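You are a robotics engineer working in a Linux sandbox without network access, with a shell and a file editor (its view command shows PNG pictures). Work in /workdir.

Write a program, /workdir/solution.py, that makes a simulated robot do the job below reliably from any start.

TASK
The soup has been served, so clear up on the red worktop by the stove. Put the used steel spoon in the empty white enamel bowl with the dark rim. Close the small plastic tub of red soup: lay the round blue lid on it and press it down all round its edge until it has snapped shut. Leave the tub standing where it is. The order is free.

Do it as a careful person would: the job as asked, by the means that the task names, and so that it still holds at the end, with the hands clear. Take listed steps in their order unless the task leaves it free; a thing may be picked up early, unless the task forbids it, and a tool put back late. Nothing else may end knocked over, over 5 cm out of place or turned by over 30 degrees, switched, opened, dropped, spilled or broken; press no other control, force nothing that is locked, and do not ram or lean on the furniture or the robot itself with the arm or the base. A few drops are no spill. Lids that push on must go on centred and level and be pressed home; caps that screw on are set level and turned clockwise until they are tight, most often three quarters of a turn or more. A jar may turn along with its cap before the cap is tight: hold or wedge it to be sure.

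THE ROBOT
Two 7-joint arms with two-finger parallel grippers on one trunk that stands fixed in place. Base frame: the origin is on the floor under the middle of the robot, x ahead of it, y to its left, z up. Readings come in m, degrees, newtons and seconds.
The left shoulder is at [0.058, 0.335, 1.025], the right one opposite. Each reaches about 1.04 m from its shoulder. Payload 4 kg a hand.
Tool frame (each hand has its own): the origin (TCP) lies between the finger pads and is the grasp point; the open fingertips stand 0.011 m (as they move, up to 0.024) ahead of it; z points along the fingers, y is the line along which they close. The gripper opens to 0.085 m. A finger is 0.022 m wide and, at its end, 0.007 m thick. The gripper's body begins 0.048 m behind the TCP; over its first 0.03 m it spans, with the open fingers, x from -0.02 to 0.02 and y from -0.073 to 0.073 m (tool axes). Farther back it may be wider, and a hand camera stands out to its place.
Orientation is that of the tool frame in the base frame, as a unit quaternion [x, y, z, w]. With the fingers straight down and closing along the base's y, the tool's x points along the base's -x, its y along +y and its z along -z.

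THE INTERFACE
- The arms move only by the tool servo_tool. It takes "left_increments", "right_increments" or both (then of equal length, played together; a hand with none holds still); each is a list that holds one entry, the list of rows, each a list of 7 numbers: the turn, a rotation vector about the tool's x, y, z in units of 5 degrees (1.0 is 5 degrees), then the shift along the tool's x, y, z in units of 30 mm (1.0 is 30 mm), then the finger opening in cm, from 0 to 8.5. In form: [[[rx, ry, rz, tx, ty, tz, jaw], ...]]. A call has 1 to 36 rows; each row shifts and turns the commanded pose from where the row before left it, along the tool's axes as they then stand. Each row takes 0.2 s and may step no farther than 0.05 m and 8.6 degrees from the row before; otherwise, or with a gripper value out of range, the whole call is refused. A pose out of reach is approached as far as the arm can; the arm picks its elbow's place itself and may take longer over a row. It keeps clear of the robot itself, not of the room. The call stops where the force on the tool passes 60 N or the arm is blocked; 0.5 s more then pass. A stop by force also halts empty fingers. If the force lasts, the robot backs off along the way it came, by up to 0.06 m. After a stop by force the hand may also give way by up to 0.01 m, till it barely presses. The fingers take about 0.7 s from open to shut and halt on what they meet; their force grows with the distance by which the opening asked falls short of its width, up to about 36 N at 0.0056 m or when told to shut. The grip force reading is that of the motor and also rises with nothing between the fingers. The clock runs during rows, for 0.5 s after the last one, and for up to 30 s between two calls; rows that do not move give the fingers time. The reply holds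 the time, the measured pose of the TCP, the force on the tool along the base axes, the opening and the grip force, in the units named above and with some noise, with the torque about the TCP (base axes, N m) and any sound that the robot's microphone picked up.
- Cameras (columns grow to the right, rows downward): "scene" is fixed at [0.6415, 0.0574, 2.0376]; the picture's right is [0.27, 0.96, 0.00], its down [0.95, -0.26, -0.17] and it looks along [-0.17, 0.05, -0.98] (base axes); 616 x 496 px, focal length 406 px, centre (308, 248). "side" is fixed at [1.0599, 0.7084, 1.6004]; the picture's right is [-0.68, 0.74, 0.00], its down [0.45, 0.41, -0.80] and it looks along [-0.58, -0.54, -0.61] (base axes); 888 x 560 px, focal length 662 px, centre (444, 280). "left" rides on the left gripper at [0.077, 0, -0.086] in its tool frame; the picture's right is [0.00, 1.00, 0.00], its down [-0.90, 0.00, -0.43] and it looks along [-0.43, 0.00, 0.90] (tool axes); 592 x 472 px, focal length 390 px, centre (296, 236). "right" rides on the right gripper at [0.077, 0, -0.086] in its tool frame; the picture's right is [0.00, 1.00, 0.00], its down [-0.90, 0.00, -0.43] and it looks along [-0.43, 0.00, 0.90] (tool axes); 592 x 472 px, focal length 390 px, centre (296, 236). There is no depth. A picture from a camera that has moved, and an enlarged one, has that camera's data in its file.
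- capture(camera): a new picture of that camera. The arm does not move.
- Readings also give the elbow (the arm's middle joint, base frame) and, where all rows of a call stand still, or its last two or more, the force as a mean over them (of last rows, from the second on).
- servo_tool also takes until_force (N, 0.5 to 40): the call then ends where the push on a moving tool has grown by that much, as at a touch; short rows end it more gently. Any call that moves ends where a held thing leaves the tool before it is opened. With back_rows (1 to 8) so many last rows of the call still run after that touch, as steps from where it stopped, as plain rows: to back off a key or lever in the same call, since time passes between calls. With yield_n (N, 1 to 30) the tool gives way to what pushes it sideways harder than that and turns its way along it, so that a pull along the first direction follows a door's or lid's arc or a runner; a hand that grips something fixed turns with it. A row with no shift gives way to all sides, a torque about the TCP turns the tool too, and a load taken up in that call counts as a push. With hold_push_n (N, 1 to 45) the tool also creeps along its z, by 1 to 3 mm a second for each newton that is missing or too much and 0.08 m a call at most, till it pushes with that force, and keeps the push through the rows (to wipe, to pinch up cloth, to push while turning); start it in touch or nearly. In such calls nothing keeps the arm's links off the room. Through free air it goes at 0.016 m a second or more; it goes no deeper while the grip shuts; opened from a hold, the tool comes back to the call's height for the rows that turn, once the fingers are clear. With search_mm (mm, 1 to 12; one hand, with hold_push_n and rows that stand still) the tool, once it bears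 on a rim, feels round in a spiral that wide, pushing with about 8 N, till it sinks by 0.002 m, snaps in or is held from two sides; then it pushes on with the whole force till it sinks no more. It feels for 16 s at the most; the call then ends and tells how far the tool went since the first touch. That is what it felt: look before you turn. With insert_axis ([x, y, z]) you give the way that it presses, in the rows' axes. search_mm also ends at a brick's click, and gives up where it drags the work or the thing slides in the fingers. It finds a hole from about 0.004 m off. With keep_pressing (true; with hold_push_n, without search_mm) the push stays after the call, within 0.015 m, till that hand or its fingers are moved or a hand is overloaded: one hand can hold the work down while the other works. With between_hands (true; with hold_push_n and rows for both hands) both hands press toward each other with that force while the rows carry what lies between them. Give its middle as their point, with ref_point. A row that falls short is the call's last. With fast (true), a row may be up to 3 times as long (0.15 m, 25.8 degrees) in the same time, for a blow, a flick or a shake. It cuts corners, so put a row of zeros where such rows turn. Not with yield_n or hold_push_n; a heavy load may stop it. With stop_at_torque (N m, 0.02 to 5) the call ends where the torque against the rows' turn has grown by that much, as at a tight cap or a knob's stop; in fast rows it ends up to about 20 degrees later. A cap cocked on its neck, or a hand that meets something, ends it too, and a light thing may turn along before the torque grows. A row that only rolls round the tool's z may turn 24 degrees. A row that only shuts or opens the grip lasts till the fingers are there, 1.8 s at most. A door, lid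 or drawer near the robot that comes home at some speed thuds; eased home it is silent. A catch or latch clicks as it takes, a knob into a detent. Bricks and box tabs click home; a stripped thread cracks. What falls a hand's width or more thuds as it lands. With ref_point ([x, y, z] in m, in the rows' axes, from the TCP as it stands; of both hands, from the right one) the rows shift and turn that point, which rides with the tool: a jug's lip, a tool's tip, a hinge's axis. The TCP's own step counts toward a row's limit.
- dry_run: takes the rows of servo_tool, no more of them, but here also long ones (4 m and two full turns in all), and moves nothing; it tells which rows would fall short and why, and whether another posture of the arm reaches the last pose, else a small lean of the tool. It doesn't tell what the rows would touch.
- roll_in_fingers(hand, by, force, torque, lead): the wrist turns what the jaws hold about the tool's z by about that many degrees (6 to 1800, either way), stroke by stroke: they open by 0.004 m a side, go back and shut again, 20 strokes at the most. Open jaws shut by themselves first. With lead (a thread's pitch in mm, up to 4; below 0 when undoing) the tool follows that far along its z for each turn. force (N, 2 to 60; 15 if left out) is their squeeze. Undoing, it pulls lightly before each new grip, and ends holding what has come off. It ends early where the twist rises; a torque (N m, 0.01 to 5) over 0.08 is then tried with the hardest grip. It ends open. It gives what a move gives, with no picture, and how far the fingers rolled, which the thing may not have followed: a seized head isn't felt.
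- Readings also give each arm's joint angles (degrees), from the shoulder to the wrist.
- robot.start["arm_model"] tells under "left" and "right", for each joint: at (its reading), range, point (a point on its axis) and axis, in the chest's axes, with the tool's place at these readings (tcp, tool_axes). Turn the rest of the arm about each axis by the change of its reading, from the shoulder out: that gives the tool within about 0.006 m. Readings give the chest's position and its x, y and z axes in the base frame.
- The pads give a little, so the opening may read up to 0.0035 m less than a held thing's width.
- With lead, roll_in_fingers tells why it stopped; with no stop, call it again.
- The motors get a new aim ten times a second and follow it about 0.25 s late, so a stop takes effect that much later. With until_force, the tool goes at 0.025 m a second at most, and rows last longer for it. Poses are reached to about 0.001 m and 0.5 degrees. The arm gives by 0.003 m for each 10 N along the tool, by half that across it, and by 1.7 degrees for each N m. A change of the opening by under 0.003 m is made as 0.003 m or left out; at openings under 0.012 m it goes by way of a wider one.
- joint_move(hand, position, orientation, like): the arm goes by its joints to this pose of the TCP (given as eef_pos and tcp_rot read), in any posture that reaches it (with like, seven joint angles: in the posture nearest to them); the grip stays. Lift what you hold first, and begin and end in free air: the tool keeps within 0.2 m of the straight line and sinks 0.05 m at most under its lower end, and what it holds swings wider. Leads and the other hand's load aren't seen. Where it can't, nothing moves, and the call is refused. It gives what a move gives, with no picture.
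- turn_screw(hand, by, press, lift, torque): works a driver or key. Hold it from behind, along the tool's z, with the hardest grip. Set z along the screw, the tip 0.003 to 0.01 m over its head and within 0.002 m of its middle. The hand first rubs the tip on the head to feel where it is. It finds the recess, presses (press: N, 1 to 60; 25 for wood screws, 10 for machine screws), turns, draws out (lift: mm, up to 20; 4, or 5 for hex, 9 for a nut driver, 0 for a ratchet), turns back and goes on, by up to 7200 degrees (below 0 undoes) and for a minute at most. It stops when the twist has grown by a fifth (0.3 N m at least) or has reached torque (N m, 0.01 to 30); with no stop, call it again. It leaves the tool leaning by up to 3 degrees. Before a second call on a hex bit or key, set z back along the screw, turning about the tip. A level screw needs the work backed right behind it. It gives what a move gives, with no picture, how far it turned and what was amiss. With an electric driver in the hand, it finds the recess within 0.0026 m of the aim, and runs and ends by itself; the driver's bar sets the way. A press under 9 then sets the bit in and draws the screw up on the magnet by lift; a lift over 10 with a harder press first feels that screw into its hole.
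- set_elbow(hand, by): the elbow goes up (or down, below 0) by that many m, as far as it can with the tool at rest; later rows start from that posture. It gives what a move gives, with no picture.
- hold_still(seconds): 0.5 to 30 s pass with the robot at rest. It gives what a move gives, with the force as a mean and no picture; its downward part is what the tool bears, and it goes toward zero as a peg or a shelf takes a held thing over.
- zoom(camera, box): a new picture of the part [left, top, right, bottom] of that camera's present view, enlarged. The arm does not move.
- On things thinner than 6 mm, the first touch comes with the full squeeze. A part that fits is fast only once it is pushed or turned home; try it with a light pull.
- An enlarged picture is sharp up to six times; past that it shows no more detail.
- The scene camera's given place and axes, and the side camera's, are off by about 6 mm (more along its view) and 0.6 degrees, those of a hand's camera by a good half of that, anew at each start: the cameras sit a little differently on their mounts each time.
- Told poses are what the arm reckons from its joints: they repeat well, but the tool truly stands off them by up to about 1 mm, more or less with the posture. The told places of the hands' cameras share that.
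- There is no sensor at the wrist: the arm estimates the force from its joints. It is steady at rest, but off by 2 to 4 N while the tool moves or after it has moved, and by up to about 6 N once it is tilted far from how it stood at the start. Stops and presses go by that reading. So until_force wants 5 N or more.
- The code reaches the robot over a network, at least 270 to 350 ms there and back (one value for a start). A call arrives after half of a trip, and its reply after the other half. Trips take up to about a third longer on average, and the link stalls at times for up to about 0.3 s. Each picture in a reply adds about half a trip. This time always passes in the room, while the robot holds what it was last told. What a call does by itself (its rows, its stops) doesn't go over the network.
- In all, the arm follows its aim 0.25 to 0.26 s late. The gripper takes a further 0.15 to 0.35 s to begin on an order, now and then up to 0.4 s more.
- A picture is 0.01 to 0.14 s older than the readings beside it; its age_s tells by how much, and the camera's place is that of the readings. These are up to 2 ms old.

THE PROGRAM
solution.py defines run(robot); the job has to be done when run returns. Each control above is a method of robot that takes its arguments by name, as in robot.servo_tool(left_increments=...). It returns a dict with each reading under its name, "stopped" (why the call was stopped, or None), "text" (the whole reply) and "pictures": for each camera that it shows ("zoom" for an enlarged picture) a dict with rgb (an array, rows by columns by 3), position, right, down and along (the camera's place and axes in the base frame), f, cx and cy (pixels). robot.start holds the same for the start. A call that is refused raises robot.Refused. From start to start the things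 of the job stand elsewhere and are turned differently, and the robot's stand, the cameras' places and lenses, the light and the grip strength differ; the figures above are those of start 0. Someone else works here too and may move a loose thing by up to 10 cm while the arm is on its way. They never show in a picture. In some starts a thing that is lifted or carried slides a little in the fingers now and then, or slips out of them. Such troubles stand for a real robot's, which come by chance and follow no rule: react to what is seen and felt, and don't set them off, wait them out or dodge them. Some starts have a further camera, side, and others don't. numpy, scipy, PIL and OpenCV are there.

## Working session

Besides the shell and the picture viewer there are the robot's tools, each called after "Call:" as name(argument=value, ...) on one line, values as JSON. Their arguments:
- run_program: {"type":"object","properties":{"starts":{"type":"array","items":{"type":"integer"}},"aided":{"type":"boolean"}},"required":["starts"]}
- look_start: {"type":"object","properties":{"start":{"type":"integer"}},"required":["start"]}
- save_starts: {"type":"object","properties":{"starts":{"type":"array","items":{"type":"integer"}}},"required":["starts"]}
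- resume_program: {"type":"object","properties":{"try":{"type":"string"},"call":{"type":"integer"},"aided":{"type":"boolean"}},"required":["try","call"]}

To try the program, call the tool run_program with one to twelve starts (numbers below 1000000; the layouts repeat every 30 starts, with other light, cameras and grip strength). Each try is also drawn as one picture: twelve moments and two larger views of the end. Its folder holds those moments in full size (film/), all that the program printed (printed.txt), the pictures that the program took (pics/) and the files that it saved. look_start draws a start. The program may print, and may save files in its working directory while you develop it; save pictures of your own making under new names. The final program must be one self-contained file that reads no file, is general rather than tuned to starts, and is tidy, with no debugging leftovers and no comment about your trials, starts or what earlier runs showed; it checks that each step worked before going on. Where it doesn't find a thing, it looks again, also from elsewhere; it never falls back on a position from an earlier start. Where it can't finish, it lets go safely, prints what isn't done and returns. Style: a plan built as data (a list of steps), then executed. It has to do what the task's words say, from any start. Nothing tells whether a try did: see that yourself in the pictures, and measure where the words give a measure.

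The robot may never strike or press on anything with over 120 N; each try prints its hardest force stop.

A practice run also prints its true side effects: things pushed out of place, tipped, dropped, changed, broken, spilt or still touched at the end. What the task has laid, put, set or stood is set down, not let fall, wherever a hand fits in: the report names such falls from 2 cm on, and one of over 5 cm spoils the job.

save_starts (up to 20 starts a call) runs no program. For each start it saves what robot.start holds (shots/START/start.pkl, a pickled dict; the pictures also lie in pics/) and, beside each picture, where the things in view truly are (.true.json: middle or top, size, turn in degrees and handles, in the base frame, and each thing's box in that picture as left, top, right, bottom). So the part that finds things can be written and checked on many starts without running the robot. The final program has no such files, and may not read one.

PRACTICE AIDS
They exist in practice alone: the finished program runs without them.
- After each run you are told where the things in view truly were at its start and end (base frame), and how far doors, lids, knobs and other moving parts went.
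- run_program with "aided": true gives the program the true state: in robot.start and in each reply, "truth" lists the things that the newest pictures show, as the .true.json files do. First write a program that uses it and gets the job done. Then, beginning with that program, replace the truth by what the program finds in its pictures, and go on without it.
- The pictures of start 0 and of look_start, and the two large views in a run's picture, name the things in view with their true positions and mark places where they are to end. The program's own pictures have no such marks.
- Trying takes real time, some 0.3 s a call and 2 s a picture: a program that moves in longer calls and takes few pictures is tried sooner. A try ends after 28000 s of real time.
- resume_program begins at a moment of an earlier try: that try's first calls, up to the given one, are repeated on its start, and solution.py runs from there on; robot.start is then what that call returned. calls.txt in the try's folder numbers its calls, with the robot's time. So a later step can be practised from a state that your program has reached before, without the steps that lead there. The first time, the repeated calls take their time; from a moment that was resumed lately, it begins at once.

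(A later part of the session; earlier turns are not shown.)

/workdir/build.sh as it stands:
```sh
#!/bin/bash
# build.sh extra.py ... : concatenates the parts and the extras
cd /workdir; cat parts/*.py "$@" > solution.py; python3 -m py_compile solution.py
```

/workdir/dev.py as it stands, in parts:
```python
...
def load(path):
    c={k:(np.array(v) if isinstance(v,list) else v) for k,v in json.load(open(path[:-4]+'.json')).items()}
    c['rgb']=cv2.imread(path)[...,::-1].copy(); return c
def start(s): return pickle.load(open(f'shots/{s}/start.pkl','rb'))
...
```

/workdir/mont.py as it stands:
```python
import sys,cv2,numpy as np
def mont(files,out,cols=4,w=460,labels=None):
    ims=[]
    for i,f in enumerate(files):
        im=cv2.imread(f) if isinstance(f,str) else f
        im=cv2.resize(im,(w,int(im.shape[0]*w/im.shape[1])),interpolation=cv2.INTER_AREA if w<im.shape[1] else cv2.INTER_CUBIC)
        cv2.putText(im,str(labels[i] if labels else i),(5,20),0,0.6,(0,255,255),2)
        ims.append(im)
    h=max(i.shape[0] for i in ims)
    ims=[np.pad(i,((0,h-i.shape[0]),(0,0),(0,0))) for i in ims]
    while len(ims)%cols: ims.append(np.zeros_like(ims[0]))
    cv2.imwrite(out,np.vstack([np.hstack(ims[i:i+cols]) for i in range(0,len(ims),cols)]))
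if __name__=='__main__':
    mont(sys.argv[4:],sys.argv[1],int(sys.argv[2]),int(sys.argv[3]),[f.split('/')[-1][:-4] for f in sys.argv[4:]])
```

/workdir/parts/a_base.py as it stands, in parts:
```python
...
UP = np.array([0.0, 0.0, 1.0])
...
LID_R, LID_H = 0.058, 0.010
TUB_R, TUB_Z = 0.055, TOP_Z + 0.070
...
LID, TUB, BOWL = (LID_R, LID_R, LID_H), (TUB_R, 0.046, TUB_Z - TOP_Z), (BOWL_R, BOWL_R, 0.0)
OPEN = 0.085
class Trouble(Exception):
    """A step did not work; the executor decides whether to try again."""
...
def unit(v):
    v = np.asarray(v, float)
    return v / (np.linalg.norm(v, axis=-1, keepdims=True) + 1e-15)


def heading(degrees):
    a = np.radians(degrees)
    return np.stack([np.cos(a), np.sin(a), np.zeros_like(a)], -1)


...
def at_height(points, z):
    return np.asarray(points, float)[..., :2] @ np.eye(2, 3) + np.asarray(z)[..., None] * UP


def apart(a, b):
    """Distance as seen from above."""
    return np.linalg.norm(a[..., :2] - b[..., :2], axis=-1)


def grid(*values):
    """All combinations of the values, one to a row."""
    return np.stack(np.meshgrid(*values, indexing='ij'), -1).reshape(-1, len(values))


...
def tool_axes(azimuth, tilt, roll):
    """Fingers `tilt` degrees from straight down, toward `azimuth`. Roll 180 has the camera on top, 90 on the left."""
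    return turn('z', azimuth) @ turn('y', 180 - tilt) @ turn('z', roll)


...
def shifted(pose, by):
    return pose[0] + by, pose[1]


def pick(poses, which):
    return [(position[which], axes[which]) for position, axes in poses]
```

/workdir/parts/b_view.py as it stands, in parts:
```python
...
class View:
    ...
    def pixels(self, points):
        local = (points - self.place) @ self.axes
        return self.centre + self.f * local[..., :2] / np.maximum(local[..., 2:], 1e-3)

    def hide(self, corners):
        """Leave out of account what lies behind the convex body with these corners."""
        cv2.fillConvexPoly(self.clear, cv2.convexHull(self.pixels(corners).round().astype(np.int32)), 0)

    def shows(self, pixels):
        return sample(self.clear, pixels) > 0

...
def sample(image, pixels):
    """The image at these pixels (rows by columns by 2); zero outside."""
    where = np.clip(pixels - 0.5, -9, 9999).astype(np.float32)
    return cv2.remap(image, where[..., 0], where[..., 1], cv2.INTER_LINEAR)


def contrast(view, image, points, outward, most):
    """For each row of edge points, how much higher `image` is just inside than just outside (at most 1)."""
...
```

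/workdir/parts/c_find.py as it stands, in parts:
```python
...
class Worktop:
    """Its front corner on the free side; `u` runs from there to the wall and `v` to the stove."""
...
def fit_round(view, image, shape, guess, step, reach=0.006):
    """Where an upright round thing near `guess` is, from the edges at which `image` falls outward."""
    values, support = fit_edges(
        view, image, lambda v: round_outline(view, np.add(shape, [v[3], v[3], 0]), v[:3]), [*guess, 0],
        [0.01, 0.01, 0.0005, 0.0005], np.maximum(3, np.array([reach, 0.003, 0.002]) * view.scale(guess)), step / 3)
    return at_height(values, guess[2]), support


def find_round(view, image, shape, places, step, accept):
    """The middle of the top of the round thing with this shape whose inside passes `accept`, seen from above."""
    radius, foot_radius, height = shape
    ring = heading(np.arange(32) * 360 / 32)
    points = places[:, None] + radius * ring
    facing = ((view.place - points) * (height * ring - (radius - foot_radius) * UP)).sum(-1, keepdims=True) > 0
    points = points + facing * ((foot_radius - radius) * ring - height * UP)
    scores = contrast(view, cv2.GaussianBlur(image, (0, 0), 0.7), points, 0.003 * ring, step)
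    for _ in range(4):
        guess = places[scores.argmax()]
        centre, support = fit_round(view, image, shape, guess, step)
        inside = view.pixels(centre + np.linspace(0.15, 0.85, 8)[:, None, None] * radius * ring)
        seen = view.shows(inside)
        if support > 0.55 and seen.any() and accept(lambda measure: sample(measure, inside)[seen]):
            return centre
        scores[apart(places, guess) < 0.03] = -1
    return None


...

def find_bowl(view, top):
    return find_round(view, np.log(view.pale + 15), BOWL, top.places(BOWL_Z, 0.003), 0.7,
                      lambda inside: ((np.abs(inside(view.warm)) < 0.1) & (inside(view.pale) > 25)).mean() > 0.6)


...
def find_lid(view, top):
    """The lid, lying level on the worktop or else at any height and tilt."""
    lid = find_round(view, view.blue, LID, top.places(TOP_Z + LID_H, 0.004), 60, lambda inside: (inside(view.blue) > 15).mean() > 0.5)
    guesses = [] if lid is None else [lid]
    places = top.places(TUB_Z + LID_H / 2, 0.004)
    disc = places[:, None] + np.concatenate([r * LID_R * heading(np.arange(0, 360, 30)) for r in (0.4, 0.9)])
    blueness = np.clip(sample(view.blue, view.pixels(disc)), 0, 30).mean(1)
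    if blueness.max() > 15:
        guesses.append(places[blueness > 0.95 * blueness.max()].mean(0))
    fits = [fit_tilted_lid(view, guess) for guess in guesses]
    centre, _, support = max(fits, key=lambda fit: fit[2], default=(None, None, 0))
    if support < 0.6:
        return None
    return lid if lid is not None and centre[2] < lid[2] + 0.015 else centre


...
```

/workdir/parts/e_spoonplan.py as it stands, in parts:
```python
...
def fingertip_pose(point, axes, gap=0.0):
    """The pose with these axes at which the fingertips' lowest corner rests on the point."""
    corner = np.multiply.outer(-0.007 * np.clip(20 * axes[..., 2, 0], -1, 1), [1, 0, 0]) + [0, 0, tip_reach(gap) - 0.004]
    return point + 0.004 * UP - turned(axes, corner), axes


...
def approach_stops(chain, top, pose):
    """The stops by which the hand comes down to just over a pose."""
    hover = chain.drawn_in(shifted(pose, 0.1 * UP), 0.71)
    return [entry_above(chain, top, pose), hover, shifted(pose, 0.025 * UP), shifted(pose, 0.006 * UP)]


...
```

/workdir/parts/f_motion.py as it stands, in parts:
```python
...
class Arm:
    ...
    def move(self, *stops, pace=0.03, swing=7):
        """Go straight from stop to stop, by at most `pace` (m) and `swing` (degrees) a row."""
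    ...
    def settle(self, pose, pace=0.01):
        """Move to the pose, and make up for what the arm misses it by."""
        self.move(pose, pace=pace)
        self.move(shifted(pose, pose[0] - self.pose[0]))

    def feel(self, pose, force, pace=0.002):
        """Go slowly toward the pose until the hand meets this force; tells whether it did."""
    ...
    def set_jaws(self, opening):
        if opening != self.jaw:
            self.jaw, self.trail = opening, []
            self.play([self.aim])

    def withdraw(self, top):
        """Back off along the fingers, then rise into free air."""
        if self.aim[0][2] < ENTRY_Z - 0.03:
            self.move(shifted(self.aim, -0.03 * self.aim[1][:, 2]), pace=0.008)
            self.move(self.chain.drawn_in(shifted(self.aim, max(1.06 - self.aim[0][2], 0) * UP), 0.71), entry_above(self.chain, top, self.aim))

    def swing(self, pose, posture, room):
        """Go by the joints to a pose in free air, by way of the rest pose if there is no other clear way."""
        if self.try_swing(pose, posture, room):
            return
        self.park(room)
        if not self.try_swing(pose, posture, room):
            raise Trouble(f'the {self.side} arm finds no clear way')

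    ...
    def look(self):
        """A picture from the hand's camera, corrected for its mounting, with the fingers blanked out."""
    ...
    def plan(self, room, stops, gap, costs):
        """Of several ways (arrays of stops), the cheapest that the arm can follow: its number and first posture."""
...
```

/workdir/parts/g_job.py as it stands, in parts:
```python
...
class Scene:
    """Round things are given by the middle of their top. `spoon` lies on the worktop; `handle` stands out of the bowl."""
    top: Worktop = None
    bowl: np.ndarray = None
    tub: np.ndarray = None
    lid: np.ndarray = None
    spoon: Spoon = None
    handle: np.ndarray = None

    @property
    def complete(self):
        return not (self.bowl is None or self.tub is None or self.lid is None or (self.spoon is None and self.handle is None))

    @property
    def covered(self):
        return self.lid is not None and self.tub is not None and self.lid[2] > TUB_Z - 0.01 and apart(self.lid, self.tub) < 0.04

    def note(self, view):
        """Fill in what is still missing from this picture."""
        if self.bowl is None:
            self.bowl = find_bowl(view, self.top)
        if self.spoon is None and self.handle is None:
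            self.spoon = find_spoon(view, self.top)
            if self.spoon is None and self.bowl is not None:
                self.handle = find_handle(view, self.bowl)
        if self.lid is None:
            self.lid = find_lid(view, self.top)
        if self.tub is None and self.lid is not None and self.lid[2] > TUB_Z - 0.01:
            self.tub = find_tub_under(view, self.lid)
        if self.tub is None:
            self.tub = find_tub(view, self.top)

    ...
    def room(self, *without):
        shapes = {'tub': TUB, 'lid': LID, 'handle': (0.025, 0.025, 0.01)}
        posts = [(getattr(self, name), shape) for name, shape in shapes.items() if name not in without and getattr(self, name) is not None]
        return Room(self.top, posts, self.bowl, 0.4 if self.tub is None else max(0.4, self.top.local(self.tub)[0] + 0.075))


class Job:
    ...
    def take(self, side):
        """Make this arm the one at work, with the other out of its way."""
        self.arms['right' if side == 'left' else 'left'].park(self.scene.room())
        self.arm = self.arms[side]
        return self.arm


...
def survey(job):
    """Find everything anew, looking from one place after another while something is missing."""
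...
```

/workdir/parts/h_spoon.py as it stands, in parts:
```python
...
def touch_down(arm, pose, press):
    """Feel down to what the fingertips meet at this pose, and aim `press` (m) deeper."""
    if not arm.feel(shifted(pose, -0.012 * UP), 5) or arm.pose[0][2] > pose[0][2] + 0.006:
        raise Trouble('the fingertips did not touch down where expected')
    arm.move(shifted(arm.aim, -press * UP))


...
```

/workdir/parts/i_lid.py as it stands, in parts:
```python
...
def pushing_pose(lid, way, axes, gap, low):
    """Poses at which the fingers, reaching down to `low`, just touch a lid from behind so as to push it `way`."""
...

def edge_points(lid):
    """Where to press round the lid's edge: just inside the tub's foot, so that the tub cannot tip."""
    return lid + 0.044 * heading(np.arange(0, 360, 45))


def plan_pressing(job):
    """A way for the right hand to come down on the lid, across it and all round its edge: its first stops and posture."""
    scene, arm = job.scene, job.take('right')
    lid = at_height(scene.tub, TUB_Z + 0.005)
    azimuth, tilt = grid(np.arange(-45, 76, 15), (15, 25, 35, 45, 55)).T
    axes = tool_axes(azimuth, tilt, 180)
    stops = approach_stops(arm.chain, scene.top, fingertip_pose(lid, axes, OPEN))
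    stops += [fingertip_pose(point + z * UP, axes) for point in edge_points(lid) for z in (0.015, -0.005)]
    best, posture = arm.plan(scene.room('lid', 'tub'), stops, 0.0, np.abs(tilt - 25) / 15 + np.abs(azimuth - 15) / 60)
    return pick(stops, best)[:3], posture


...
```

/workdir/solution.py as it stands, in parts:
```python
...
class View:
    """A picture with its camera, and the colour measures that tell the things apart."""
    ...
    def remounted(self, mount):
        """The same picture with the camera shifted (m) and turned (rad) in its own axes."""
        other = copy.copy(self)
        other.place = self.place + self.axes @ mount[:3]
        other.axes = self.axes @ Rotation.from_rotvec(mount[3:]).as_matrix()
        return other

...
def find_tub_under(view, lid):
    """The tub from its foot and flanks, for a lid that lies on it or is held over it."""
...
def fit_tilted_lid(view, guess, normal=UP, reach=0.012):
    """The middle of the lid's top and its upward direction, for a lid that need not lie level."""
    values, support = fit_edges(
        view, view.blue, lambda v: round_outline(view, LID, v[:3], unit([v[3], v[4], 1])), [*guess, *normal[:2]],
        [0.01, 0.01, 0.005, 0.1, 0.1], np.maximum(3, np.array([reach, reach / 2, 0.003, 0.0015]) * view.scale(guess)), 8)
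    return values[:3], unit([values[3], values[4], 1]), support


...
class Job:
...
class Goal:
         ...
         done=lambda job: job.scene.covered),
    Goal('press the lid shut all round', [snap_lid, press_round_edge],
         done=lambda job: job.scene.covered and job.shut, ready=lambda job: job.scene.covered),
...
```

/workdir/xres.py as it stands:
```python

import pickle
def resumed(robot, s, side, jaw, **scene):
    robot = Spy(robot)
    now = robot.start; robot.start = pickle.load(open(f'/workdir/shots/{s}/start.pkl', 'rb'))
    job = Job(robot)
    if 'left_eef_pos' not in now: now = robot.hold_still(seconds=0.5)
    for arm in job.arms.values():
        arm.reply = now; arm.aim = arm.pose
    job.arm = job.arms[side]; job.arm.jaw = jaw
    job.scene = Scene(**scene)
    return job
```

Call:
resume_program(try="024_start3", call=73, aided=true)

```text
start 3: the program ran to its end; ended at 210 s after 19 calls; force stops 0; side effects: none; picture: runs/030_start3/film.png
truly, at the start (base frame, m): spoon middle [0.603, 0.026, 0.914], turned 38.0 degrees; enamel bowl middle [0.841, -0.03, 0.953], turned 46.0 degrees; soup tub middle [0.757, -0.193, 0.945], turned 17.0 degrees; soup tub lid middle [0.636, -0.099, 0.915], turned -135.0 degrees
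truly, at the end (base frame, m): spoon middle [0.864, -0.05, 0.966], turned 134.0 degrees; enamel bowl middle [0.841, -0.03, 0.953], turned 46.0 degrees; soup tub middle [0.758, -0.19, 0.945], turned 17.0 degrees; soup tub lid middle [0.758, -0.19, 0.978], turned -136.0 degrees; shaker cap middle [0.88, -0.35, 1.04], turned -135.0 degrees; sugar shaker middle [0.88, -0.35, 0.977], turned -135.0 degrees; spoon rest middle [0.986, -0.244, 0.922], turned -135.0 degrees; stove-side top drawer middle [0.761, -0.05, 0.768], slid to 0.0 (shut 0.0, open 0.41)
truly, parts that move: stove-side top drawer slides from 0 (shut) to 410 (open) mm: 0 at the start, 0 to 0 on the way, 0 at the end; stove-side second drawer slides from 0 (shut) to 410 (open) mm: 0 at the start, 0 to 0 on the way, 0 at the end
 [-3.3, -1.1, 2.5] gap 0.0853 [  0  32 -23  60 -15  46  36]
  #5 capture left tub [0.759, -0.19, 0.945] y17.0 t0 [0.91, 0.98]; lid [0.756, -0.19, 0.982] y-134.0 t4 [0.971, 0.993]
    fit_worktop -> (Worktop(corner=array([ 0.4696, -0.0523,  0.91  ]), azimuth=np.float64(-45.00296234293216)), 0.393)
    find_tub_under -> None
    find_tub -> None
  #6 joint_move l t=183 [0.5376, 0.1604, 1.1843] F [-2.9, -0.6, 3.3] gap 0.0853 [-18   3 -23  93 -31  54  52]
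  #7 capture left tub [0.759, -0.19, 0.945] y17.0 t0 [0.91, 0.98]
    fit_worktop -> (Worktop(corner=array([ 0.4738, -0.0574,  0.91  ]), azimuth=np.float64(-45.054957497238725)), 0.981)
    find_tub_under -> [ 0.7599 -0.189   0.98  ]
  #8 joint_move l t=186 [0.2996, 0.4797, 1.2005] F [-1.8, -0.4, 3.9] gap 0.0853 [-46 -15   2  94 -14  87  47]
  #9 servo_tool r t=189 [0.3002, -0.4799, 1.2] F [0.1, 2.1, 0.1] gap 0.0853 [ 14 -23  34  95   6  85  21]
  #10 joint_move r t=194 [0.6024, -0.0609, 1.1599] F [-1.8, 2.8, 1.3] gap 0.0853 [ 36  25  -7  64  34  73 -62]
  #11 servo_tool r t=195 [0.6023, -0.0611, 1.1599] F [-1.8, 2.7, 1.4] gap 0.0853 [ 36  25  -7  64  34  73 -62]
  #12 capture right tub [0.759, -0.19, 0.945] y17.0 t0 [0.91, 0.98]; lid [0.756, -0.19, 0.982] y-134.0 t4 [0.971, 0.993]
    fit_tilted_lid -> ([ 0.7573 -0.1908  0.9869], [-0.0704 -0.0087  0.9975], 1.000)
    find_tub_under -> None
SEAT [ 0.7573 -0.1908  0.9869] [-0.0704 -0.0087  0.9975] 1.0 None
  #13 servo_tool r t=199 [0.763, -0.1895, 1.0983] F [0.6, 2.6, 0.7] gap 0.0853 [ 16  37  -7  55  27  61 -43]
  #14 capture right tub [0.759, -0.19, 0.945] y17.0 t0 [0.91, 0.98]; lid [0.756, -0.19, 0.982] y-134.0 t4 [0.971, 0.993]
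    fit_tilted_lid -> ([ 0.7565 -0.1902  0.9868], [-0.0791 -0.0005  0.9969], 1.000)
    find_tub_under -> None
SEAT [ 0.7565 -0.1902  0.9868] [-0.0791 -0.0005  0.9969] 1.0 None
  #15 servo_tool r t=201 [0.759, -0.1911, 1.0133] F [-0.6, 2.3, 2.9] gap 0.0853 [ 17  38  -4  69  30  47 -50]
  #16 servo_tool r t=206 [0.7597, -0.1899, 0.9986] F [-0.5, 2.4, 5.5] gap 0.0853 [ 18  38  -4  71  32  44 -53] heard: snap stopped in row 25 (right hand): the force on the tool changed by as much as was asked; the
  #17 servo_tool r t=208 [0.7583, -0.1902, 1.0164] F [-0.3, 4.0, 1.6] gap 0.0853 [ 17  38  -5  68  31  48 -51]
  #18 servo_tool r t=209 [0.7589, -0.1901, 1.0667] F [0.2, 3.7, -0.5] gap 0.0853 [ 16  36  -6  62  28  55 -46]
  #19 capture right tub [0.758, -0.19, 0.945] y17.0 t0 [0.91, 0.98]; lid [0.758, -0.19, 0.978] y-136.0 t0 [0.973, 0.983]
```

```bash
cd /workdir; export OMP_NUM_THREADS=1 OPENBLAS_NUM_THREADS=1; ./build.sh; cat > t_u.py <<'E'
from solution import *
import solution, dev, glob
np.set_printoptions(suppress=True, precision=4, linewidth=200)
s0=dev.start(3)
class R: start=s0
job=Job(R)
_f=solution.fit_round
def f(*a):
    r=_f(*a); print('   ',r); return r
solution.fit_round=f
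for p in sorted(glob.glob('runs/030_start3/pics/*.png')+glob.glob('runs/024_start3/pics/1[01]*left.png')):
    side=p.split('_')[-1][:-4]
    if side not in job.arms: continue
    v=View(dev.load(p)).remounted(job.arms[side].mount)
    lid,n,s=fit_tilted_lid(v,np.array([0.757,-0.19,0.985])); print(p,lid,n,s)
    find_tub_under(v,lid)
E
python3 t_u.py
```

```text
runs/024_start3/pics/103_left.png [ 0.7574 -0.1902  0.986 ] [-0.0736 -0.0178  0.9971] 1.0
    (array([ 0.7574, -0.1902,  0.98  ]), 0.0)
runs/024_start3/pics/105_left.png [ 0.7568 -0.1906  0.9853] [-0.0816 -0.0171  0.9965] 1.0
    (array([ 0.7568, -0.1906,  0.98  ]), 0.0)
runs/024_start3/pics/108_left.png [ 0.757 -0.19   0.985] [0. 0. 1.] 0.0
    (array([ 0.7603, -0.1888,  0.98  ]), np.float64(0.5513784461152882))
runs/024_start3/pics/111_left.png [ 0.7573 -0.1905  0.9862] [-0.075  -0.0176  0.997 ] 1.0
    (array([ 0.7602, -0.1886,  0.98  ]), np.float64(0.4761904761904762))
runs/024_start3/pics/115_left.png [ 0.7576 -0.1905  0.9861] [-0.0734 -0.0192  0.9971] 1.0
    (array([ 0.7576, -0.1905,  0.98  ]), 0.0)
runs/024_start3/pics/117_left.png [ 0.7569 -0.1906  0.9849] [-0.0818 -0.0161  0.9965] 1.0
    (array([ 0.7569, -0.1906,  0.98  ]), 0.0)
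runs/030_start3/pics/103_left.png [ 0.7576 -0.1903  0.9859] [-0.0727 -0.0169  0.9972] 1.0
    (array([ 0.7576, -0.1903,  0.98  ]), 0.0)
runs/030_start3/pics/106_left.png [ 0.7569 -0.1909  0.9852] [-0.0807 -0.0152  0.9966] 1.0
    (array([ 0.7569, -0.1909,  0.98  ]), 0.0)
runs/030_start3/pics/108_left.png [ 0.757 -0.19   0.985] [0. 0. 1.] 0.0
    (array([ 0.7599, -0.189 ,  0.98  ]), np.float64(0.5639097744360902))
runs/030_start3/pics/114_right.png [ 0.7573 -0.1908  0.9869] [-0.0705 -0.0086  0.9975] 1.0
    (array([ 0.7573, -0.1908,  0.98  ]), 0.0)
runs/030_start3/pics/116_right.png [ 0.7565 -0.1902  0.9868] [-0.079  -0.001   0.9969] 1.0
    (array([ 0.7565, -0.1902,  0.98  ]), 0.0)
runs/030_start3/pics/122_right.png [ 0.7595 -0.19    0.9834] [-0.0203 -0.0043  0.9998] 1.0
    (array([ 0.7595, -0.19  ,  0.98  ]), 0.0)
```

```bash
cd /workdir; export OMP_NUM_THREADS=1 OPENBLAS_NUM_THREADS=1; python3 - <<'E'
p='parts/c_find.py'; s=open(p).read()
a=s.index("def find_round("); b=s.index("def find_bowl(")
s=s[:a]+'''def round_scores(view, image, shape, places, step):
    """How well the picture shows the outline of an upright round thing at each of these places."""
    radius, foot_radius, height = shape
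    ring = heading(np.arange(32) * 360 / 32)
    points = places[:, None] + radius * ring
    facing = ((view.place - points) * (height * ring - (radius - foot_radius) * UP)).sum(-1, keepdims=True) > 0
    points = points + facing * ((foot_radius - radius) * ring - height * UP)
    return contrast(view, cv2.GaussianBlur(image, (0, 0), 0.7), points, 0.003 * ring, step)


def find_round(view, image, shape, places, step, accept):
    """The middle of the top of the round thing with this shape whose inside passes `accept`, seen from above."""
    scores = round_scores(view, image, shape, places, step)
    disc = np.linspace(0.15, 0.85, 8)[:, None, None] * shape[0] * heading(np.arange(0, 360, 12))
    for _ in range(4):
        guess = places[scores.argmax()]
        centre, support = fit_round(view, image, shape, guess, step)
        inside = view.pixels(centre + disc)
        seen = view.shows(inside)
        if support > 0.55 and seen.any() and accept(lambda measure: sample(measure, inside)[seen]):
            return centre
        scores[apart(places, guess) < 0.03] = -1
    return None


def find_tub(view, top):
    return find_round(view, view.pale, TUB, top.places(TUB_Z, 0.004), 50, lambda inside: (inside(view.warm) > 0.2).mean() > 0.12)


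def find_tub_under(view, lid):
    """The tub from its foot and flanks, for a lid that lies on it."""
    ring = 1.02 * LID_R * heading(np.arange(0, 360, 15))
    rest = copy.copy(view)
    rest.clear = view.clear.copy()
    rest.hide(lid + np.r_[ring + 0.003 * UP, ring - LID_H * UP])
    places = at_height(lid, TUB_Z) + grid(*[np.arange(-0.04, 0.041, 0.002)] * 2, [0])
    tub, support = fit_round(rest, view.pale, TUB, places[round_scores(rest, view.pale, TUB, places, 50).argmax()], 50, 0.004)
    return tub if support > 0.25 else None


'''+s[b:]
open(p,'w').write(s)
E
./build.sh; python3 t_u.py; python3 mont.py tmp/m.png 3 592 runs/030_start3/pics/{108_left,114_right,116_right}.png
```

```text
runs/024_start3/pics/103_left.png [ 0.7574 -0.1902  0.986 ] [-0.0736 -0.0178  0.9971] 1.0
    (array([ 0.7603, -0.1881,  0.98  ]), np.float64(0.4887218045112782))
runs/024_start3/pics/105_left.png [ 0.7568 -0.1906  0.9853] [-0.0816 -0.0171  0.9965] 1.0
    (array([ 0.7604, -0.1885,  0.98  ]), np.float64(0.5263157894736842))
runs/024_start3/pics/108_left.png [ 0.757 -0.19   0.985] [0. 0. 1.] 0.0
    (array([ 0.7603, -0.1888,  0.98  ]), np.float64(0.5513784461152882))
runs/024_start3/pics/111_left.png [ 0.7573 -0.1905  0.9862] [-0.075  -0.0176  0.997 ] 1.0
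    (array([ 0.7602, -0.1886,  0.98  ]), np.float64(0.4887218045112782))
runs/024_start3/pics/115_left.png [ 0.7576 -0.1905  0.9861] [-0.0734 -0.0192  0.9971] 1.0
    (array([ 0.7604, -0.1885,  0.98  ]), np.float64(0.4761904761904762))
runs/024_start3/pics/117_left.png [ 0.7569 -0.1906  0.9849] [-0.0818 -0.0161  0.9965] 1.0
    (array([ 0.7604, -0.1881,  0.98  ]), np.float64(0.5388471177944862))
runs/030_start3/pics/103_left.png [ 0.7576 -0.1903  0.9859] [-0.0727 -0.0169  0.9972] 1.0
    (array([ 0.7604, -0.1882,  0.98  ]), np.float64(0.4761904761904762))
runs/030_start3/pics/106_left.png [ 0.7569 -0.1909  0.9852] [-0.0807 -0.0152  0.9966] 1.0
    (array([ 0.7605, -0.1887,  0.98  ]), np.float64(0.5388471177944862))
runs/030_start3/pics/108_left.png [ 0.757 -0.19   0.985] [0. 0. 1.] 0.0
    (array([ 0.7599, -0.189 ,  0.98  ]), np.float64(0.5639097744360902))
runs/030_start3/pics/114_right.png [ 0.7573 -0.1908  0.9869] [-0.0705 -0.0086  0.9975] 1.0
    (array([ 0.76  , -0.1899,  0.98  ]), np.float64(0.3508771929824562))
runs/030_start3/pics/116_right.png [ 0.7565 -0.1902  0.9868] [-0.079  -0.001   0.9969] 1.0
    (array([ 0.734 , -0.2046,  0.98  ]), np.float64(0.14285714285714288))
runs/030_start3/pics/122_right.png [ 0.7595 -0.19    0.9834] [-0.0203 -0.0043  0.9998] 1.0
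    (array([ 0.7219, -0.2272,  0.98  ]), np.float64(0.14285714285714288))
```

View /workdir/tmp/m.png

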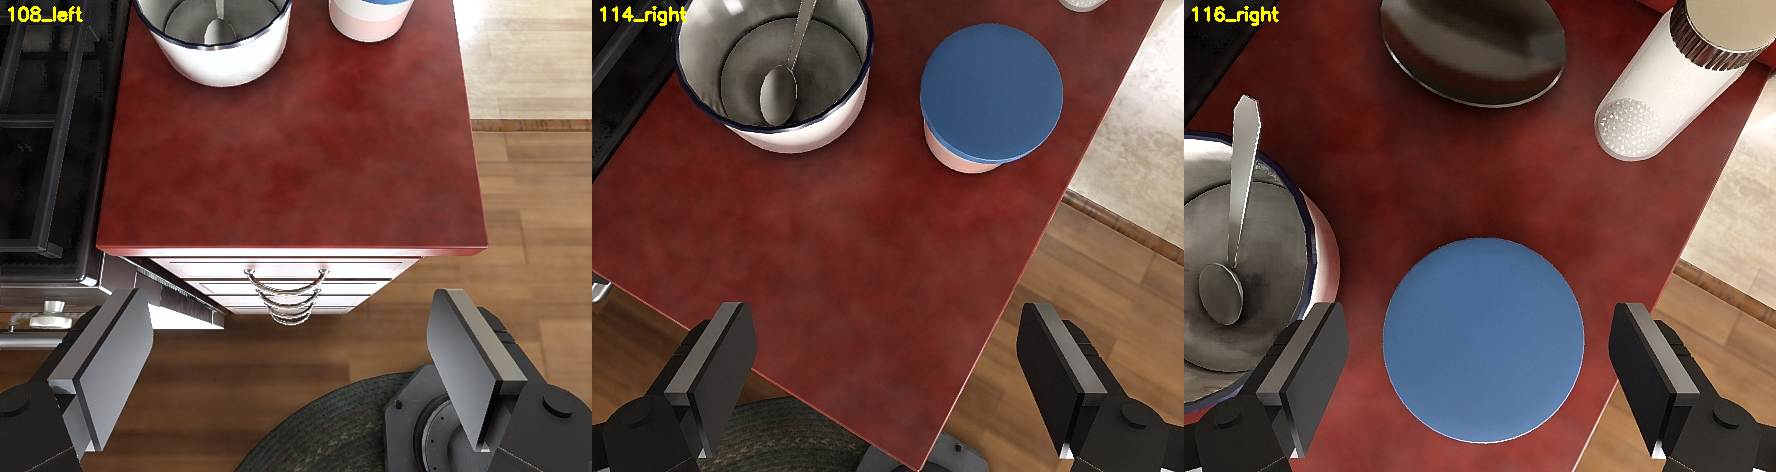

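```bash
cd /workdir; python3 - <<'E'
p='parts/i_lid.py'; s=open(p).read()
a=s.index("def plan_pressing"); 
s=s[:a]+'''def come_over_tub(job, opening):
    """Bring the right hand over the lid on the tub, so that it can reach all round its edge, and look at the lid."""
    scene, arm = job.scene, job.take('right')
    lid = at_height(scene.tub, TUB_Z + 0.005)
    azimuth, tilt = grid(np.arange(-45, 76, 15), (15, 25, 35, 45, 55)).T
    axes = tool_axes(azimuth, tilt, 180)
    stops = approach_stops(arm.chain, scene.top, fingertip_pose(lid, axes, OPEN))
    stops += [fingertip_pose(point + z * UP, axes) for point in edge_points(lid) for z in (0.015, -0.005)]
    best, posture = arm.plan(scene.room('lid', 'tub'), stops, 0.0, np.abs(tilt - 25) / 15 + np.abs(azimuth - 15) / 60)
    job.way = pick(stops[:2], best)
    arm.set_jaws(OPEN)
    arm.swing(job.way[0], posture, scene.room())
    arm.move(job.way[1])
    lid, _, support = fit_tilted_lid(arm.look(), scene.lid)
    if support < 0.5 or apart(lid, scene.lid) > 0.008:
        raise Trouble('the tub is no longer where it was')
    arm.set_jaws(opening)
    return arm, at_height(lid, TUB_Z + 0.005), axes[best]


def centre_lid(job):
    """Slide a lid that lies askew on the rim to the tub's middle under a fingertip."""
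    offset = at_height(job.scene.tub - job.scene.lid, 0)
    arm, lid, axes = come_over_tub(job, 0.0)
    arm.move(fingertip_pose(lid + 0.02 * UP, axes))
    touch_down(arm, fingertip_pose(lid + 0.003 * UP, axes), 0.0)
    arm.look()
    arm.move(shifted(arm.aim, offset + 0.002 * unit(offset) - 0.002 * UP), pace=0.0015)
    arm.look()
    arm.move(shifted(arm.aim, 0.02 * UP), pace=0.005)
    arm.look()
    arm.move(*job.way[::-1])


def snap_lid(job):
    """Press on two opposite sides of the edge at once, so that the lid goes on level."""
    arm, job.scene.lid, axes = come_over_tub(job, OPEN)
    press = fingertip_pose(job.scene.lid, axes, OPEN)
    arm.move(shifted(press, 0.015 * UP))
    arm.feel(shifted(press, -0.04 * UP), 32)
    arm.move(shifted(press, 0.02 * UP), pace=0.005)
    if 'snap' not in arm.heard:
        raise Trouble('the lid did not snap shut')


def press_round_edge(job):
    arm, lid, axes = job.arm, job.scene.lid, job.arm.aim[1]
    arm.move(fingertip_pose(lid + 0.02 * UP, axes))
    arm.set_jaws(0.0)
    for point in edge_points(lid):
        press = fingertip_pose(point, axes)
        arm.move(shifted(press, 0.008 * UP), pace=0.015)
        if not arm.feel(shifted(press, -0.03 * UP), 12, pace=0.003):
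            raise Trouble('the lid is not under the fingertips')
        arm.move(shifted(press, 0.008 * UP), pace=0.006)
    job.shut = True
    arm.move(fingertip_pose(lid + 0.03 * UP, axes), *job.way[::-1])
'''
open(p,'w').write(s)
E
cat > x5.py <<'E'
SHOW = ('soup tub', 'soup tub lid')
def run(robot):
    job = resumed(robot, 3, 'right', 0.0, top=Worktop(np.array([0.4673, -0.0512, 0.91]), -44.9))
    job.arms['left'].resting = True
    job.arm.withdraw(job.scene.top)
    survey(job)
    centre_lid(job)
E
./build.sh xdev.py xres.py x5.py
```

```text
(no output)
```

Call:
resume_program(try="024_start3", call=65, aided=true)

```text
start 3: the program ran to its end; ended at 202 s after 20 calls; force stops 0; side effects: none; picture: runs/031_start3/film.png
truly, at the start (base frame, m): spoon middle [0.603, 0.026, 0.914], turned 38.0 degrees; enamel bowl middle [0.841, -0.03, 0.953], turned 46.0 degrees; soup tub middle [0.757, -0.193, 0.945], turned 17.0 degrees; soup tub lid middle [0.636, -0.099, 0.915], turned -135.0 degrees
truly, at the end (base frame, m): spoon middle [0.864, -0.05, 0.966], turned 134.0 degrees; enamel bowl middle [0.841, -0.03, 0.953], turned 46.0 degrees; soup tub middle [0.764, -0.178, 0.945], turned 17.0 degrees; soup tub lid middle [0.755, -0.19, 0.982], turned -138.0 degrees; shaker cap middle [0.88, -0.35, 1.04], turned -135.0 degrees; stove-side top drawer middle [0.761, -0.05, 0.768], slid to 0.0 (shut 0.0, open 0.41); sugar shaker middle [0.88, -0.35, 0.977], turned -135.0 degrees
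truly, parts that move: stove-side top drawer slides from 0 (shut) to 410 (open) mm: 0 at the start, 0 to 0 on the way, 0 at the end; stove-side second drawer slides from 0 (shut) to 410 (open) mm: 0 at the start, 0 to 0 on the way, 0 at the end
2952] F [-2.6, -0.1, 3.4] gap 0.0853 [ -3  12 -18  64 -19  67  33]
  #5 capture left tub [0.757, -0.193, 0.945] y17.0 t0 [0.91, 0.98]
    fit_worktop -> (Worktop(corner=array([ 0.4694, -0.0512,  0.91  ]), azimuth=np.float64(-45.1526363153011)), 0.858)
    find_bowl -> [ 0.8445 -0.0301  0.994 ]
    fit_spoon -> (Spoon(centre=array([ 1.0317, -0.1779,  0.91  ]), azimuth=np.float64(135.77460673438122)), 0.341)
    handle score 0.8586911
    find_handle -> [ 0.9204 -0.1034  1.0166]
    fit_tilted_lid -> ([ 0.7495 -0.2115  0.9844], [-0.0721 -0.1168  0.9905], 1.000)
    find_lid -> [ 0.7495 -0.2115  0.9844]
    find_tub_under -> [ 0.759  -0.1906  0.98  ]
  #6 joint_move l t=172 [0.3009, 0.4801, 1.1999] F [-2.1, 0.0, 2.0] gap 0.0853 [-46 -15   2  94 -14  87  46]
  #7 servo_tool r t=175 [0.3001, -0.4798, 1.2] F [1.6, 2.9, 0.4] gap 0.0853 [ 14 -23  35  95   6  85  21]
  #8 joint_move r t=180 [0.6018, -0.0598, 1.16] F [0.1, 3.6, 1.3] gap 0.0853 [ 36  25  -7  64  34  73 -62]
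  #9 servo_tool r t=182 [0.761, -0.1907, 1.0982] F [-1.0, 3.4, 0.8] gap 0.0853 [ 16  36  -7  56  27  61 -43]
  #10 capture right tub [0.757, -0.193, 0.945] y17.0 t0 [0.91, 0.98]; lid [0.747, -0.21, 0.982] y-138.0 t7 [0.968, 0.997]
    fit_tilted_lid -> ([ 0.748  -0.2101  0.9866], [-0.0716 -0.1015  0.9923], 1.000)
  #11 servo_tool r t=185 [0.7607, -0.1911, 1.0982] F [-0.7, 4.2, 1.6] gap 0.0 [ 16  36  -6  56  27  60 -43]
  #12 servo_tool r t=187 [0.7427, -0.2084, 1.029] F [0.9, 3.1, 0.7] gap 0.0 [ 16  34  -4  72  30  47 -49]
  #13 servo_tool r t=190 [0.743, -0.2084, 1.0134] F [-1.0, 2.2, 2.7] gap 0.0 [ 15  35  -5  74  32  45 -51] stopped in row 11 (right hand): the force on the tool changed by as much as was asked; the
  #14 servo_tool r t=191 [0.743, -0.2084, 1.0135] F [-0.9, 2.1, 2.5] gap 0.0 [ 15  35  -5  74  32  45 -51]
  #15 capture right tub [0.757, -0.193, 0.945] y17.0 t0 [0.91, 0.98]; lid [0.747, -0.21, 0.982] y-138.0 t7 [0.968, 0.997]
  #16 servo_tool r t=196 [0.7521, -0.1865, 1.0135] F [-0.2, 0.6, 3.4] gap 0.0 [ 17  37  -5  70  32  47 -52]
  #17 capture right tub [0.764, -0.178, 0.945] y17.0 t0 [0.91, 0.98]; lid [0.755, -0.19, 0.982] y-138.0 t6 [0.969, 0.996]
  #18 servo_tool r t=198 [0.7522, -0.187, 1.0317] F [-0.3, 2.8, 1.4] gap 0.0 [ 17  37  -6  68  31  50 -50]
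  #19 capture right tub [0.764, -0.178, 0.945] y17.0 t0 [0.91, 0.98]; lid [0.755, -0.19, 0.982] y-138.0 t7 [0.969, 0.996]
  #20 servo_tool r t=202 [0.6011, -0.0614, 1.1607] F [0.2, 3.0, 1.0] gap 0.0 [ 37  24  -6  65  33  73 -62]
```

```bash
cd /workdir; python3 - <<'E'
p='parts/i_lid.py'; s=open(p).read()
a=s.index("def edge_points"); b=s.index("def press_round_edge")
s=s[:a]+'''def look_at_cover(job):
    """The lid on the tub as seen from close by; it has to be about where it was."""
    lid, _, support = fit_tilted_lid(job.arm.look(), job.scene.lid)
    if support < 0.3 or apart(lid, job.scene.lid) > 0.008:
        raise Trouble('the tub is no longer where it was')
    return lid


def centre_lid(job):
    """Push a lid that lies askew on the rim into place, from the side on which it hangs over and rising with its edge."""
    scene, arm = job.scene, job.take('right')
    offset = at_height(scene.tub - scene.lid, 0)
    way = unit(offset - 0.05 * at_height(scene.lid_up, 0))
    azimuth, tilt, roll = grid(np.arange(-45, 76, 15), (10, 25, 40), (180, 120, 240)).T
    axes = tool_axes(azimuth, tilt, roll)
    start = pushing_pose(at_height(scene.lid - 0.008 * way, TUB_Z + 0.002), way, axes, 0.0, TUB_Z - 0.008)
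    push = offset + 0.01 * way + 0.005 * UP
    stops = approach_stops(arm.chain, scene.top, start) + [start, shifted(start, push), shifted(start, push - 0.006 * way + 0.03 * UP)]
    best, posture = arm.plan(scene.room('lid', 'tub'), stops, 0.0, tilt / 20 + 4 * np.abs(axes[..., 1] @ way) + (roll != 180))
    entry, hover, *stops = pick(stops, best)
    arm.set_jaws(0.0)
    arm.swing(entry, posture, scene.room())
    arm.move(hover)
    above, _, start, end, clear = (shifted(stop, at_height(look_at_cover(job) - scene.lid, 0) if stop is stops[0] else 0) for stop in stops)
    arm.settle(above)
    if arm.feel(start, 6, pace=0.003):
        raise Trouble('the fingers met something beside the lid')
    arm.look()
    arm.move(end, pace=0.0015)
    arm.look()
    arm.move(shifted(end, -0.006 * way), clear, pace=0.004)
    arm.look()
    arm.move(hover, entry)


def edge_points(lid):
    """Where to press round the lid's edge: just inside the tub's foot, so that the tub cannot tip."""
    return lid + 0.044 * heading(np.arange(0, 360, 45))


def snap_lid(job):
    """Press on two opposite sides of the edge at once, so that the lid goes on level."""
    scene, arm = job.scene, job.take('right')
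    lid = at_height(scene.lid, TUB_Z + 0.005)
    azimuth, tilt = grid(np.arange(-45, 76, 15), (15, 25, 35, 45, 55)).T
    axes = tool_axes(azimuth, tilt, 180)
    stops = approach_stops(arm.chain, scene.top, fingertip_pose(lid, axes, OPEN))
    stops += [fingertip_pose(point + z * UP, axes) for point in edge_points(lid) for z in (0.015, -0.005)]
    best, posture = arm.plan(scene.room('lid', 'tub'), stops, 0.0, np.abs(tilt - 25) / 15 + np.abs(azimuth - 15) / 60)
    job.way = entry, hover = pick(stops[:2], best)
    arm.set_jaws(OPEN)
    arm.swing(entry, posture, scene.room())
    arm.move(hover)
    scene.lid = at_height(look_at_cover(job), lid[2])
    press = fingertip_pose(scene.lid, axes[best], OPEN)
    arm.move(shifted(press, 0.015 * UP))
    arm.feel(shifted(press, -0.04 * UP), 32)
    arm.move(shifted(press, 0.02 * UP), pace=0.005)
    if 'snap' not in arm.heard:
        raise Trouble('the lid did not snap shut')


'''+s[b:]
s=s.replace("""    above, _, start, end, clear = (shifted(stop, at_height(look_at_cover(job) - scene.lid, 0) if stop is stops[0] else 0) for stop in stops)
""","""    correction = at_height(look_at_cover(job) - scene.lid, 0)
    above, _, start, end, clear = (shifted(stop, correction) for stop in stops)
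""")
open(p,'w').write(s)

p='parts/c_find.py'; s=open(p).read()
s=s.replace('''    """The lid, lying level on the worktop or else at any height and tilt."""''','''    """The lid and its upward direction, lying level on the worktop or else at any height and tilt."""''')
s=s.replace("""    centre, _, support = max(fits, key=lambda fit: fit[2], default=(None, None, 0))
    if support < 0.6:
        return None
    return lid if lid is not None and centre[2] < lid[2] + 0.015 else centre""","""    centre, normal, support = max(fits, key=lambda fit: fit[2], default=(None, None, 0))
    if support < 0.6:
        return None, None
    return (lid, UP) if lid is not None and centre[2] < lid[2] + 0.015 else (centre, normal)""")
open(p,'w').write(s)

p='parts/g_job.py'; s=open(p).read()
s=s.replace("""    handle: np.ndarray = None

""","""    handle: np.ndarray = None
    lid_up: np.ndarray = None

""",1)
s=s.replace("self.lid = find_lid(view, self.top)","self.lid, self.lid_up = find_lid(view, self.top)")
s=s.replace("""    def note(self, view):""","""    @property
    def centred(self):
        return self.covered and apart(self.lid, self.tub) < 0.006 and self.lid_up[2] > np.cos(np.radians(3))

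    def note(self, view):""")
open(p,'w').write(s)

p='parts/j_plan.py'; s=open(p).read()
s=s.replace("""    Goal('press the lid""","""    Goal('centre the lid', [centre_lid],
         done=lambda job: job.scene.centred, ready=lambda job: job.scene.covered and not job.shut, tries=3),
    Goal('press the lid""")
open(p,'w').write(s)
E
./build.sh xdev.py xres.py x5.py
```

```text
(no output)
```

Call:
resume_program(try="024_start3", call=65, aided=true)

```text
start 3: the program ran to its end; ended at 199 s after 18 calls; force stops 0; side effects: none; picture: runs/032_start3/film.png
truly, at the start (base frame, m): spoon middle [0.603, 0.026, 0.914], turned 38.0 degrees; enamel bowl middle [0.841, -0.03, 0.953], turned 46.0 degrees; soup tub middle [0.757, -0.193, 0.945], turned 17.0 degrees; soup tub lid middle [0.636, -0.099, 0.915], turned -135.0 degrees
truly, at the end (base frame, m): spoon middle [0.864, -0.05, 0.966], turned 134.0 degrees; enamel bowl middle [0.841, -0.03, 0.953], turned 46.0 degrees; soup tub middle [0.757, -0.193, 0.945], turned 17.0 degrees; soup tub lid middle [0.749, -0.209, 0.982], turned -140.0 degrees
truly, parts that move: stove-side top drawer slides from 0 (shut) to 410 (open) mm: 0 at the start, 0 to 0 on the way, 0 at the end; stove-side second drawer slides from 0 (shut) to 410 (open) mm: 0 at the start, 0 to 0 on the way, 0 at the end
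 -96   94 -126]
  #2 servo_tool r t=153 [0.6858, -0.3149, 1.1601] F [-1.8, 0.6, 2.2] gap 0.0 [ -21   40   12   83  -94   93 -147]
  #3 joint_move r t=162 [0.2997, -0.4797, 1.1996] F [0.5, 3.2, 0.7] gap 0.0 [ 15 -23  35  95   6  85  20]
  #4 joint_move l t=166 [0.5898, 0.1089, 1.2944] F [-2.2, 0.1, 3.2] gap 0.0853 [ -3  12 -18  64 -19  67  33]
  #5 capture left tub [0.757, -0.193, 0.945] y17.0 t0 [0.91, 0.98]
    fit_worktop -> (Worktop(corner=array([ 0.4697, -0.0527,  0.91  ]), azimuth=np.float64(-44.99564092556048)), 0.962)
    find_bowl -> [ 0.8449 -0.0305  0.994 ]
    fit_spoon -> (Spoon(centre=array([0.5334, 0.0229, 0.91  ]), azimuth=np.float64(55.747790621551616)), 0.213)
    handle score 0.79021454
    find_handle -> [ 0.9207 -0.1037  1.0166]
    fit_tilted_lid -> ([ 0.7496 -0.2118  0.9842], [-0.0723 -0.1154  0.9907], 1.000)
    find_lid -> ([ 0.7496 -0.2118  0.9842], [-0.0723 -0.1154  0.9907])
    find_tub_under -> [ 0.759  -0.1909  0.98  ]
  #6 joint_move l t=172 [0.3004, 0.4797, 1.1996] F [-0.5, -0.8, 3.9] gap 0.0853 [-46 -15   2  94 -14  87  47]
  #7 joint_move r t=175 [0.4878, -0.1279, 1.16] F [-0.5, 0.0, 1.6] gap 0.0 [  7   8  -7  82 -17  73  48]
  #8 servo_tool r t=178 [0.7115, -0.29, 1.0991] F [-0.1, 1.2, 1.3] gap 0.0 [ -8  42  -3  41 -21  87  66]
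  #9 capture right tub [0.757, -0.193, 0.945] y17.0 t0 [0.91, 0.98]; lid [0.747, -0.21, 0.982] y-138.0 t7 [0.968, 0.997]
    fit_tilted_lid -> ([ 0.7482 -0.2098  0.9864], [-0.028  -0.1225  0.9921], 1.000)
  #10 servo_tool r t=181 [0.7103, -0.2875, 1.0225] F [-0.3, 1.8, 0.7] gap 0.0 [ -9  41  -4  56 -21  74  71]
  #11 servo_tool r t=182 [0.7101, -0.2874, 1.024] F [-0.8, 1.9, 1.0] gap 0.0 [ -9  41  -4  56 -21  74  70]
  #12 servo_tool r t=185 [0.7103, -0.2875, 0.9984] F [-1.1, 0.9, 1.5] gap 0.0 [ -9  42  -4  59 -21  70  72]
  #13 capture right tub [0.757, -0.193, 0.945] y17.0 t0 [0.91, 0.98]; lid [0.747, -0.21, 0.982] y-138.0 t7 [0.968, 0.997]
  #14 servo_tool r t=191 [0.7248, -0.2571, 1.0036] F [-0.5, 1.7, 2.2] gap 0.0 [ -6  44  -4  55 -20  71  68]
  #15 capture right tub [0.757, -0.193, 0.945] y17.0 t0 [0.91, 0.98]; lid [0.749, -0.209, 0.989] y-141.0 t18 [0.961, 1.018]
  #16 servo_tool r t=194 [0.722, -0.263, 1.0341] F [-3.0, 1.2, 0.1] gap 0.0 [ -6  43  -4  51 -20  76  67]
  #17 capture right tub [0.757, -0.193, 0.945] y17.0 t0 [0.91, 0.98]; lid [0.749, -0.209, 0.982] y-140.0 t7 [0.968, 0.997]
  #18 servo_tool r t=198 [0.4878, -0.1278, 1.1608] F [0.5, 1.0, 1.5] gap 0.0 [  5   8 -10  82 -17  72  48]
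```

```bash
cd /workdir; python3 - <<'E'
p='parts/i_lid.py'; s=open(p).read()
s=s.replace("way, axes, 0.0, TUB_Z - 0.008)","way, axes, 0.0, TUB_Z - 0.009 - 0.022 * np.sin(np.radians(tilt)))")
s=s.replace("    push = offset + 0.01 * way + 0.005 * UP","    push = offset + 0.009 * way + 0.006 * UP")
open(p,'w').write(s)
E
./build.sh xdev.py xres.py x5.py
```

```text
(no output)
```

Call:
resume_program(try="024_start3", call=65, aided=true)

```text
start 3: the program ran to its end; ended at 199 s after 18 calls; force stops 0; side effects: none; picture: runs/033_start3/film.png
truly, at the start (base frame, m): spoon middle [0.603, 0.026, 0.914], turned 38.0 degrees; enamel bowl middle [0.841, -0.03, 0.953], turned 46.0 degrees; soup tub middle [0.757, -0.193, 0.945], turned 17.0 degrees; soup tub lid middle [0.636, -0.099, 0.915], turned -135.0 degrees
truly, at the end (base frame, m): spoon middle [0.864, -0.05, 0.966], turned 134.0 degrees; enamel bowl middle [0.841, -0.03, 0.953], turned 46.0 degrees; soup tub middle [0.759, -0.189, 0.945], turned 17.0 degrees; soup tub lid middle [0.759, -0.188, 0.98], turned -135.0 degrees
truly, parts that move: stove-side top drawer slides from 0 (shut) to 410 (open) mm: 0 at the start, 0 to 0 on the way, 0 at the end; stove-side second drawer slides from 0 (shut) to 410 (open) mm: 0 at the start, 0 to 0 on the way, 0 at the end
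8  -96   94 -126]
  #2 servo_tool r t=153 [0.686, -0.3152, 1.1603] F [-1.6, 0.3, 1.5] gap 0.0 [ -21   40   13   83  -94   93 -148]
  #3 joint_move r t=162 [0.3002, -0.4802, 1.1998] F [0.2, 3.4, 0.3] gap 0.0 [ 14 -22  35  95   6  85  21]
  #4 joint_move l t=166 [0.59, 0.1092, 1.2945] F [-2.5, -0.4, 3.2] gap 0.0853 [ -3  12 -18  64 -19  66  33]
  #5 capture left tub [0.757, -0.193, 0.945] y17.0 t0 [0.91, 0.98]
    fit_worktop -> (Worktop(corner=array([ 0.47  , -0.0521,  0.91  ]), azimuth=np.float64(-45.05566618934399)), 0.953)
    find_bowl -> [ 0.8449 -0.0303  0.994 ]
    fit_spoon -> (Spoon(centre=array([0.5394, 0.0305, 0.91  ]), azimuth=np.float64(56.789287851045046)), 0.255)
    handle score 0.88185954
    find_handle -> [ 0.9207 -0.1035  1.0166]
    fit_tilted_lid -> ([ 0.7499 -0.212   0.9838], [-0.0717 -0.1149  0.9908], 0.989)
    find_lid -> ([ 0.7499 -0.212   0.9838], [-0.0717 -0.1149  0.9908])
    find_tub_under -> [ 0.7591 -0.1907  0.98  ]
  #6 joint_move l t=172 [0.3005, 0.4798, 1.2001] F [-2.0, 0.0, 2.5] gap 0.0853 [-46 -15   2  94 -14  87  46]
  #7 joint_move r t=176 [0.4875, -0.1279, 1.1597] F [-0.2, 0.6, 0.5] gap 0.0 [  8   8  -7  82 -17  73  48]
  #8 servo_tool r t=178 [0.7126, -0.2895, 1.088] F [0.2, 2.1, 1.6] gap 0.0 [ -8  42  -3  43 -21  85  66]
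  #9 capture right tub [0.757, -0.193, 0.945] y17.0 t0 [0.91, 0.98]; lid [0.747, -0.21, 0.982] y-138.0 t7 [0.968, 0.997]
    fit_tilted_lid -> ([ 0.7482 -0.2095  0.9869], [-0.0277 -0.1236  0.9919], 1.000)
  #10 servo_tool r t=182 [0.7116, -0.2872, 1.0125] F [0.4, 1.6, 0.3] gap 0.0 [ -9  42  -4  57 -21  72  71]
  #11 servo_tool r t=182 [0.7104, -0.2877, 1.0128] F [-0.2, 1.8, 0.3] gap 0.0 [ -9  42  -4  57 -21  72  71]
  #12 servo_tool r t=185 [0.7111, -0.2878, 0.9873] F [-0.9, 1.4, 1.4] gap 0.0 [ -9  42  -4  60 -22  68  73]
  #13 capture right tub [0.757, -0.193, 0.945] y17.0 t0 [0.91, 0.98]; lid [0.747, -0.21, 0.982] y-138.0 t7 [0.968, 0.997]
  #14 servo_tool r t=191 [0.7232, -0.2578, 0.9927] F [-0.6, 1.5, 1.9] gap 0.0 [ -6  44  -4  57 -21  69  69]
  #15 capture right tub [0.759, -0.189, 0.945] y17.0 t0 [0.91, 0.98]; lid [0.759, -0.188, 0.98] y-135.0 t1 [0.974, 0.986]
  #16 servo_tool r t=194 [0.7208, -0.264, 1.0233] F [-2.6, 0.9, 0.1] gap 0.0 [ -6  43  -4  53 -21  74  68]
  #17 capture right tub [0.759, -0.189, 0.945] y17.0 t0 [0.91, 0.98]; lid [0.759, -0.188, 0.98] y-135.0 t0 [0.975, 0.985]
  #18 servo_tool r t=198 [0.4864, -0.1284, 1.1592] F [-0.2, 1.2, 0.8] gap 0.0 [  6   8  -9  82 -17  72  48]
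```

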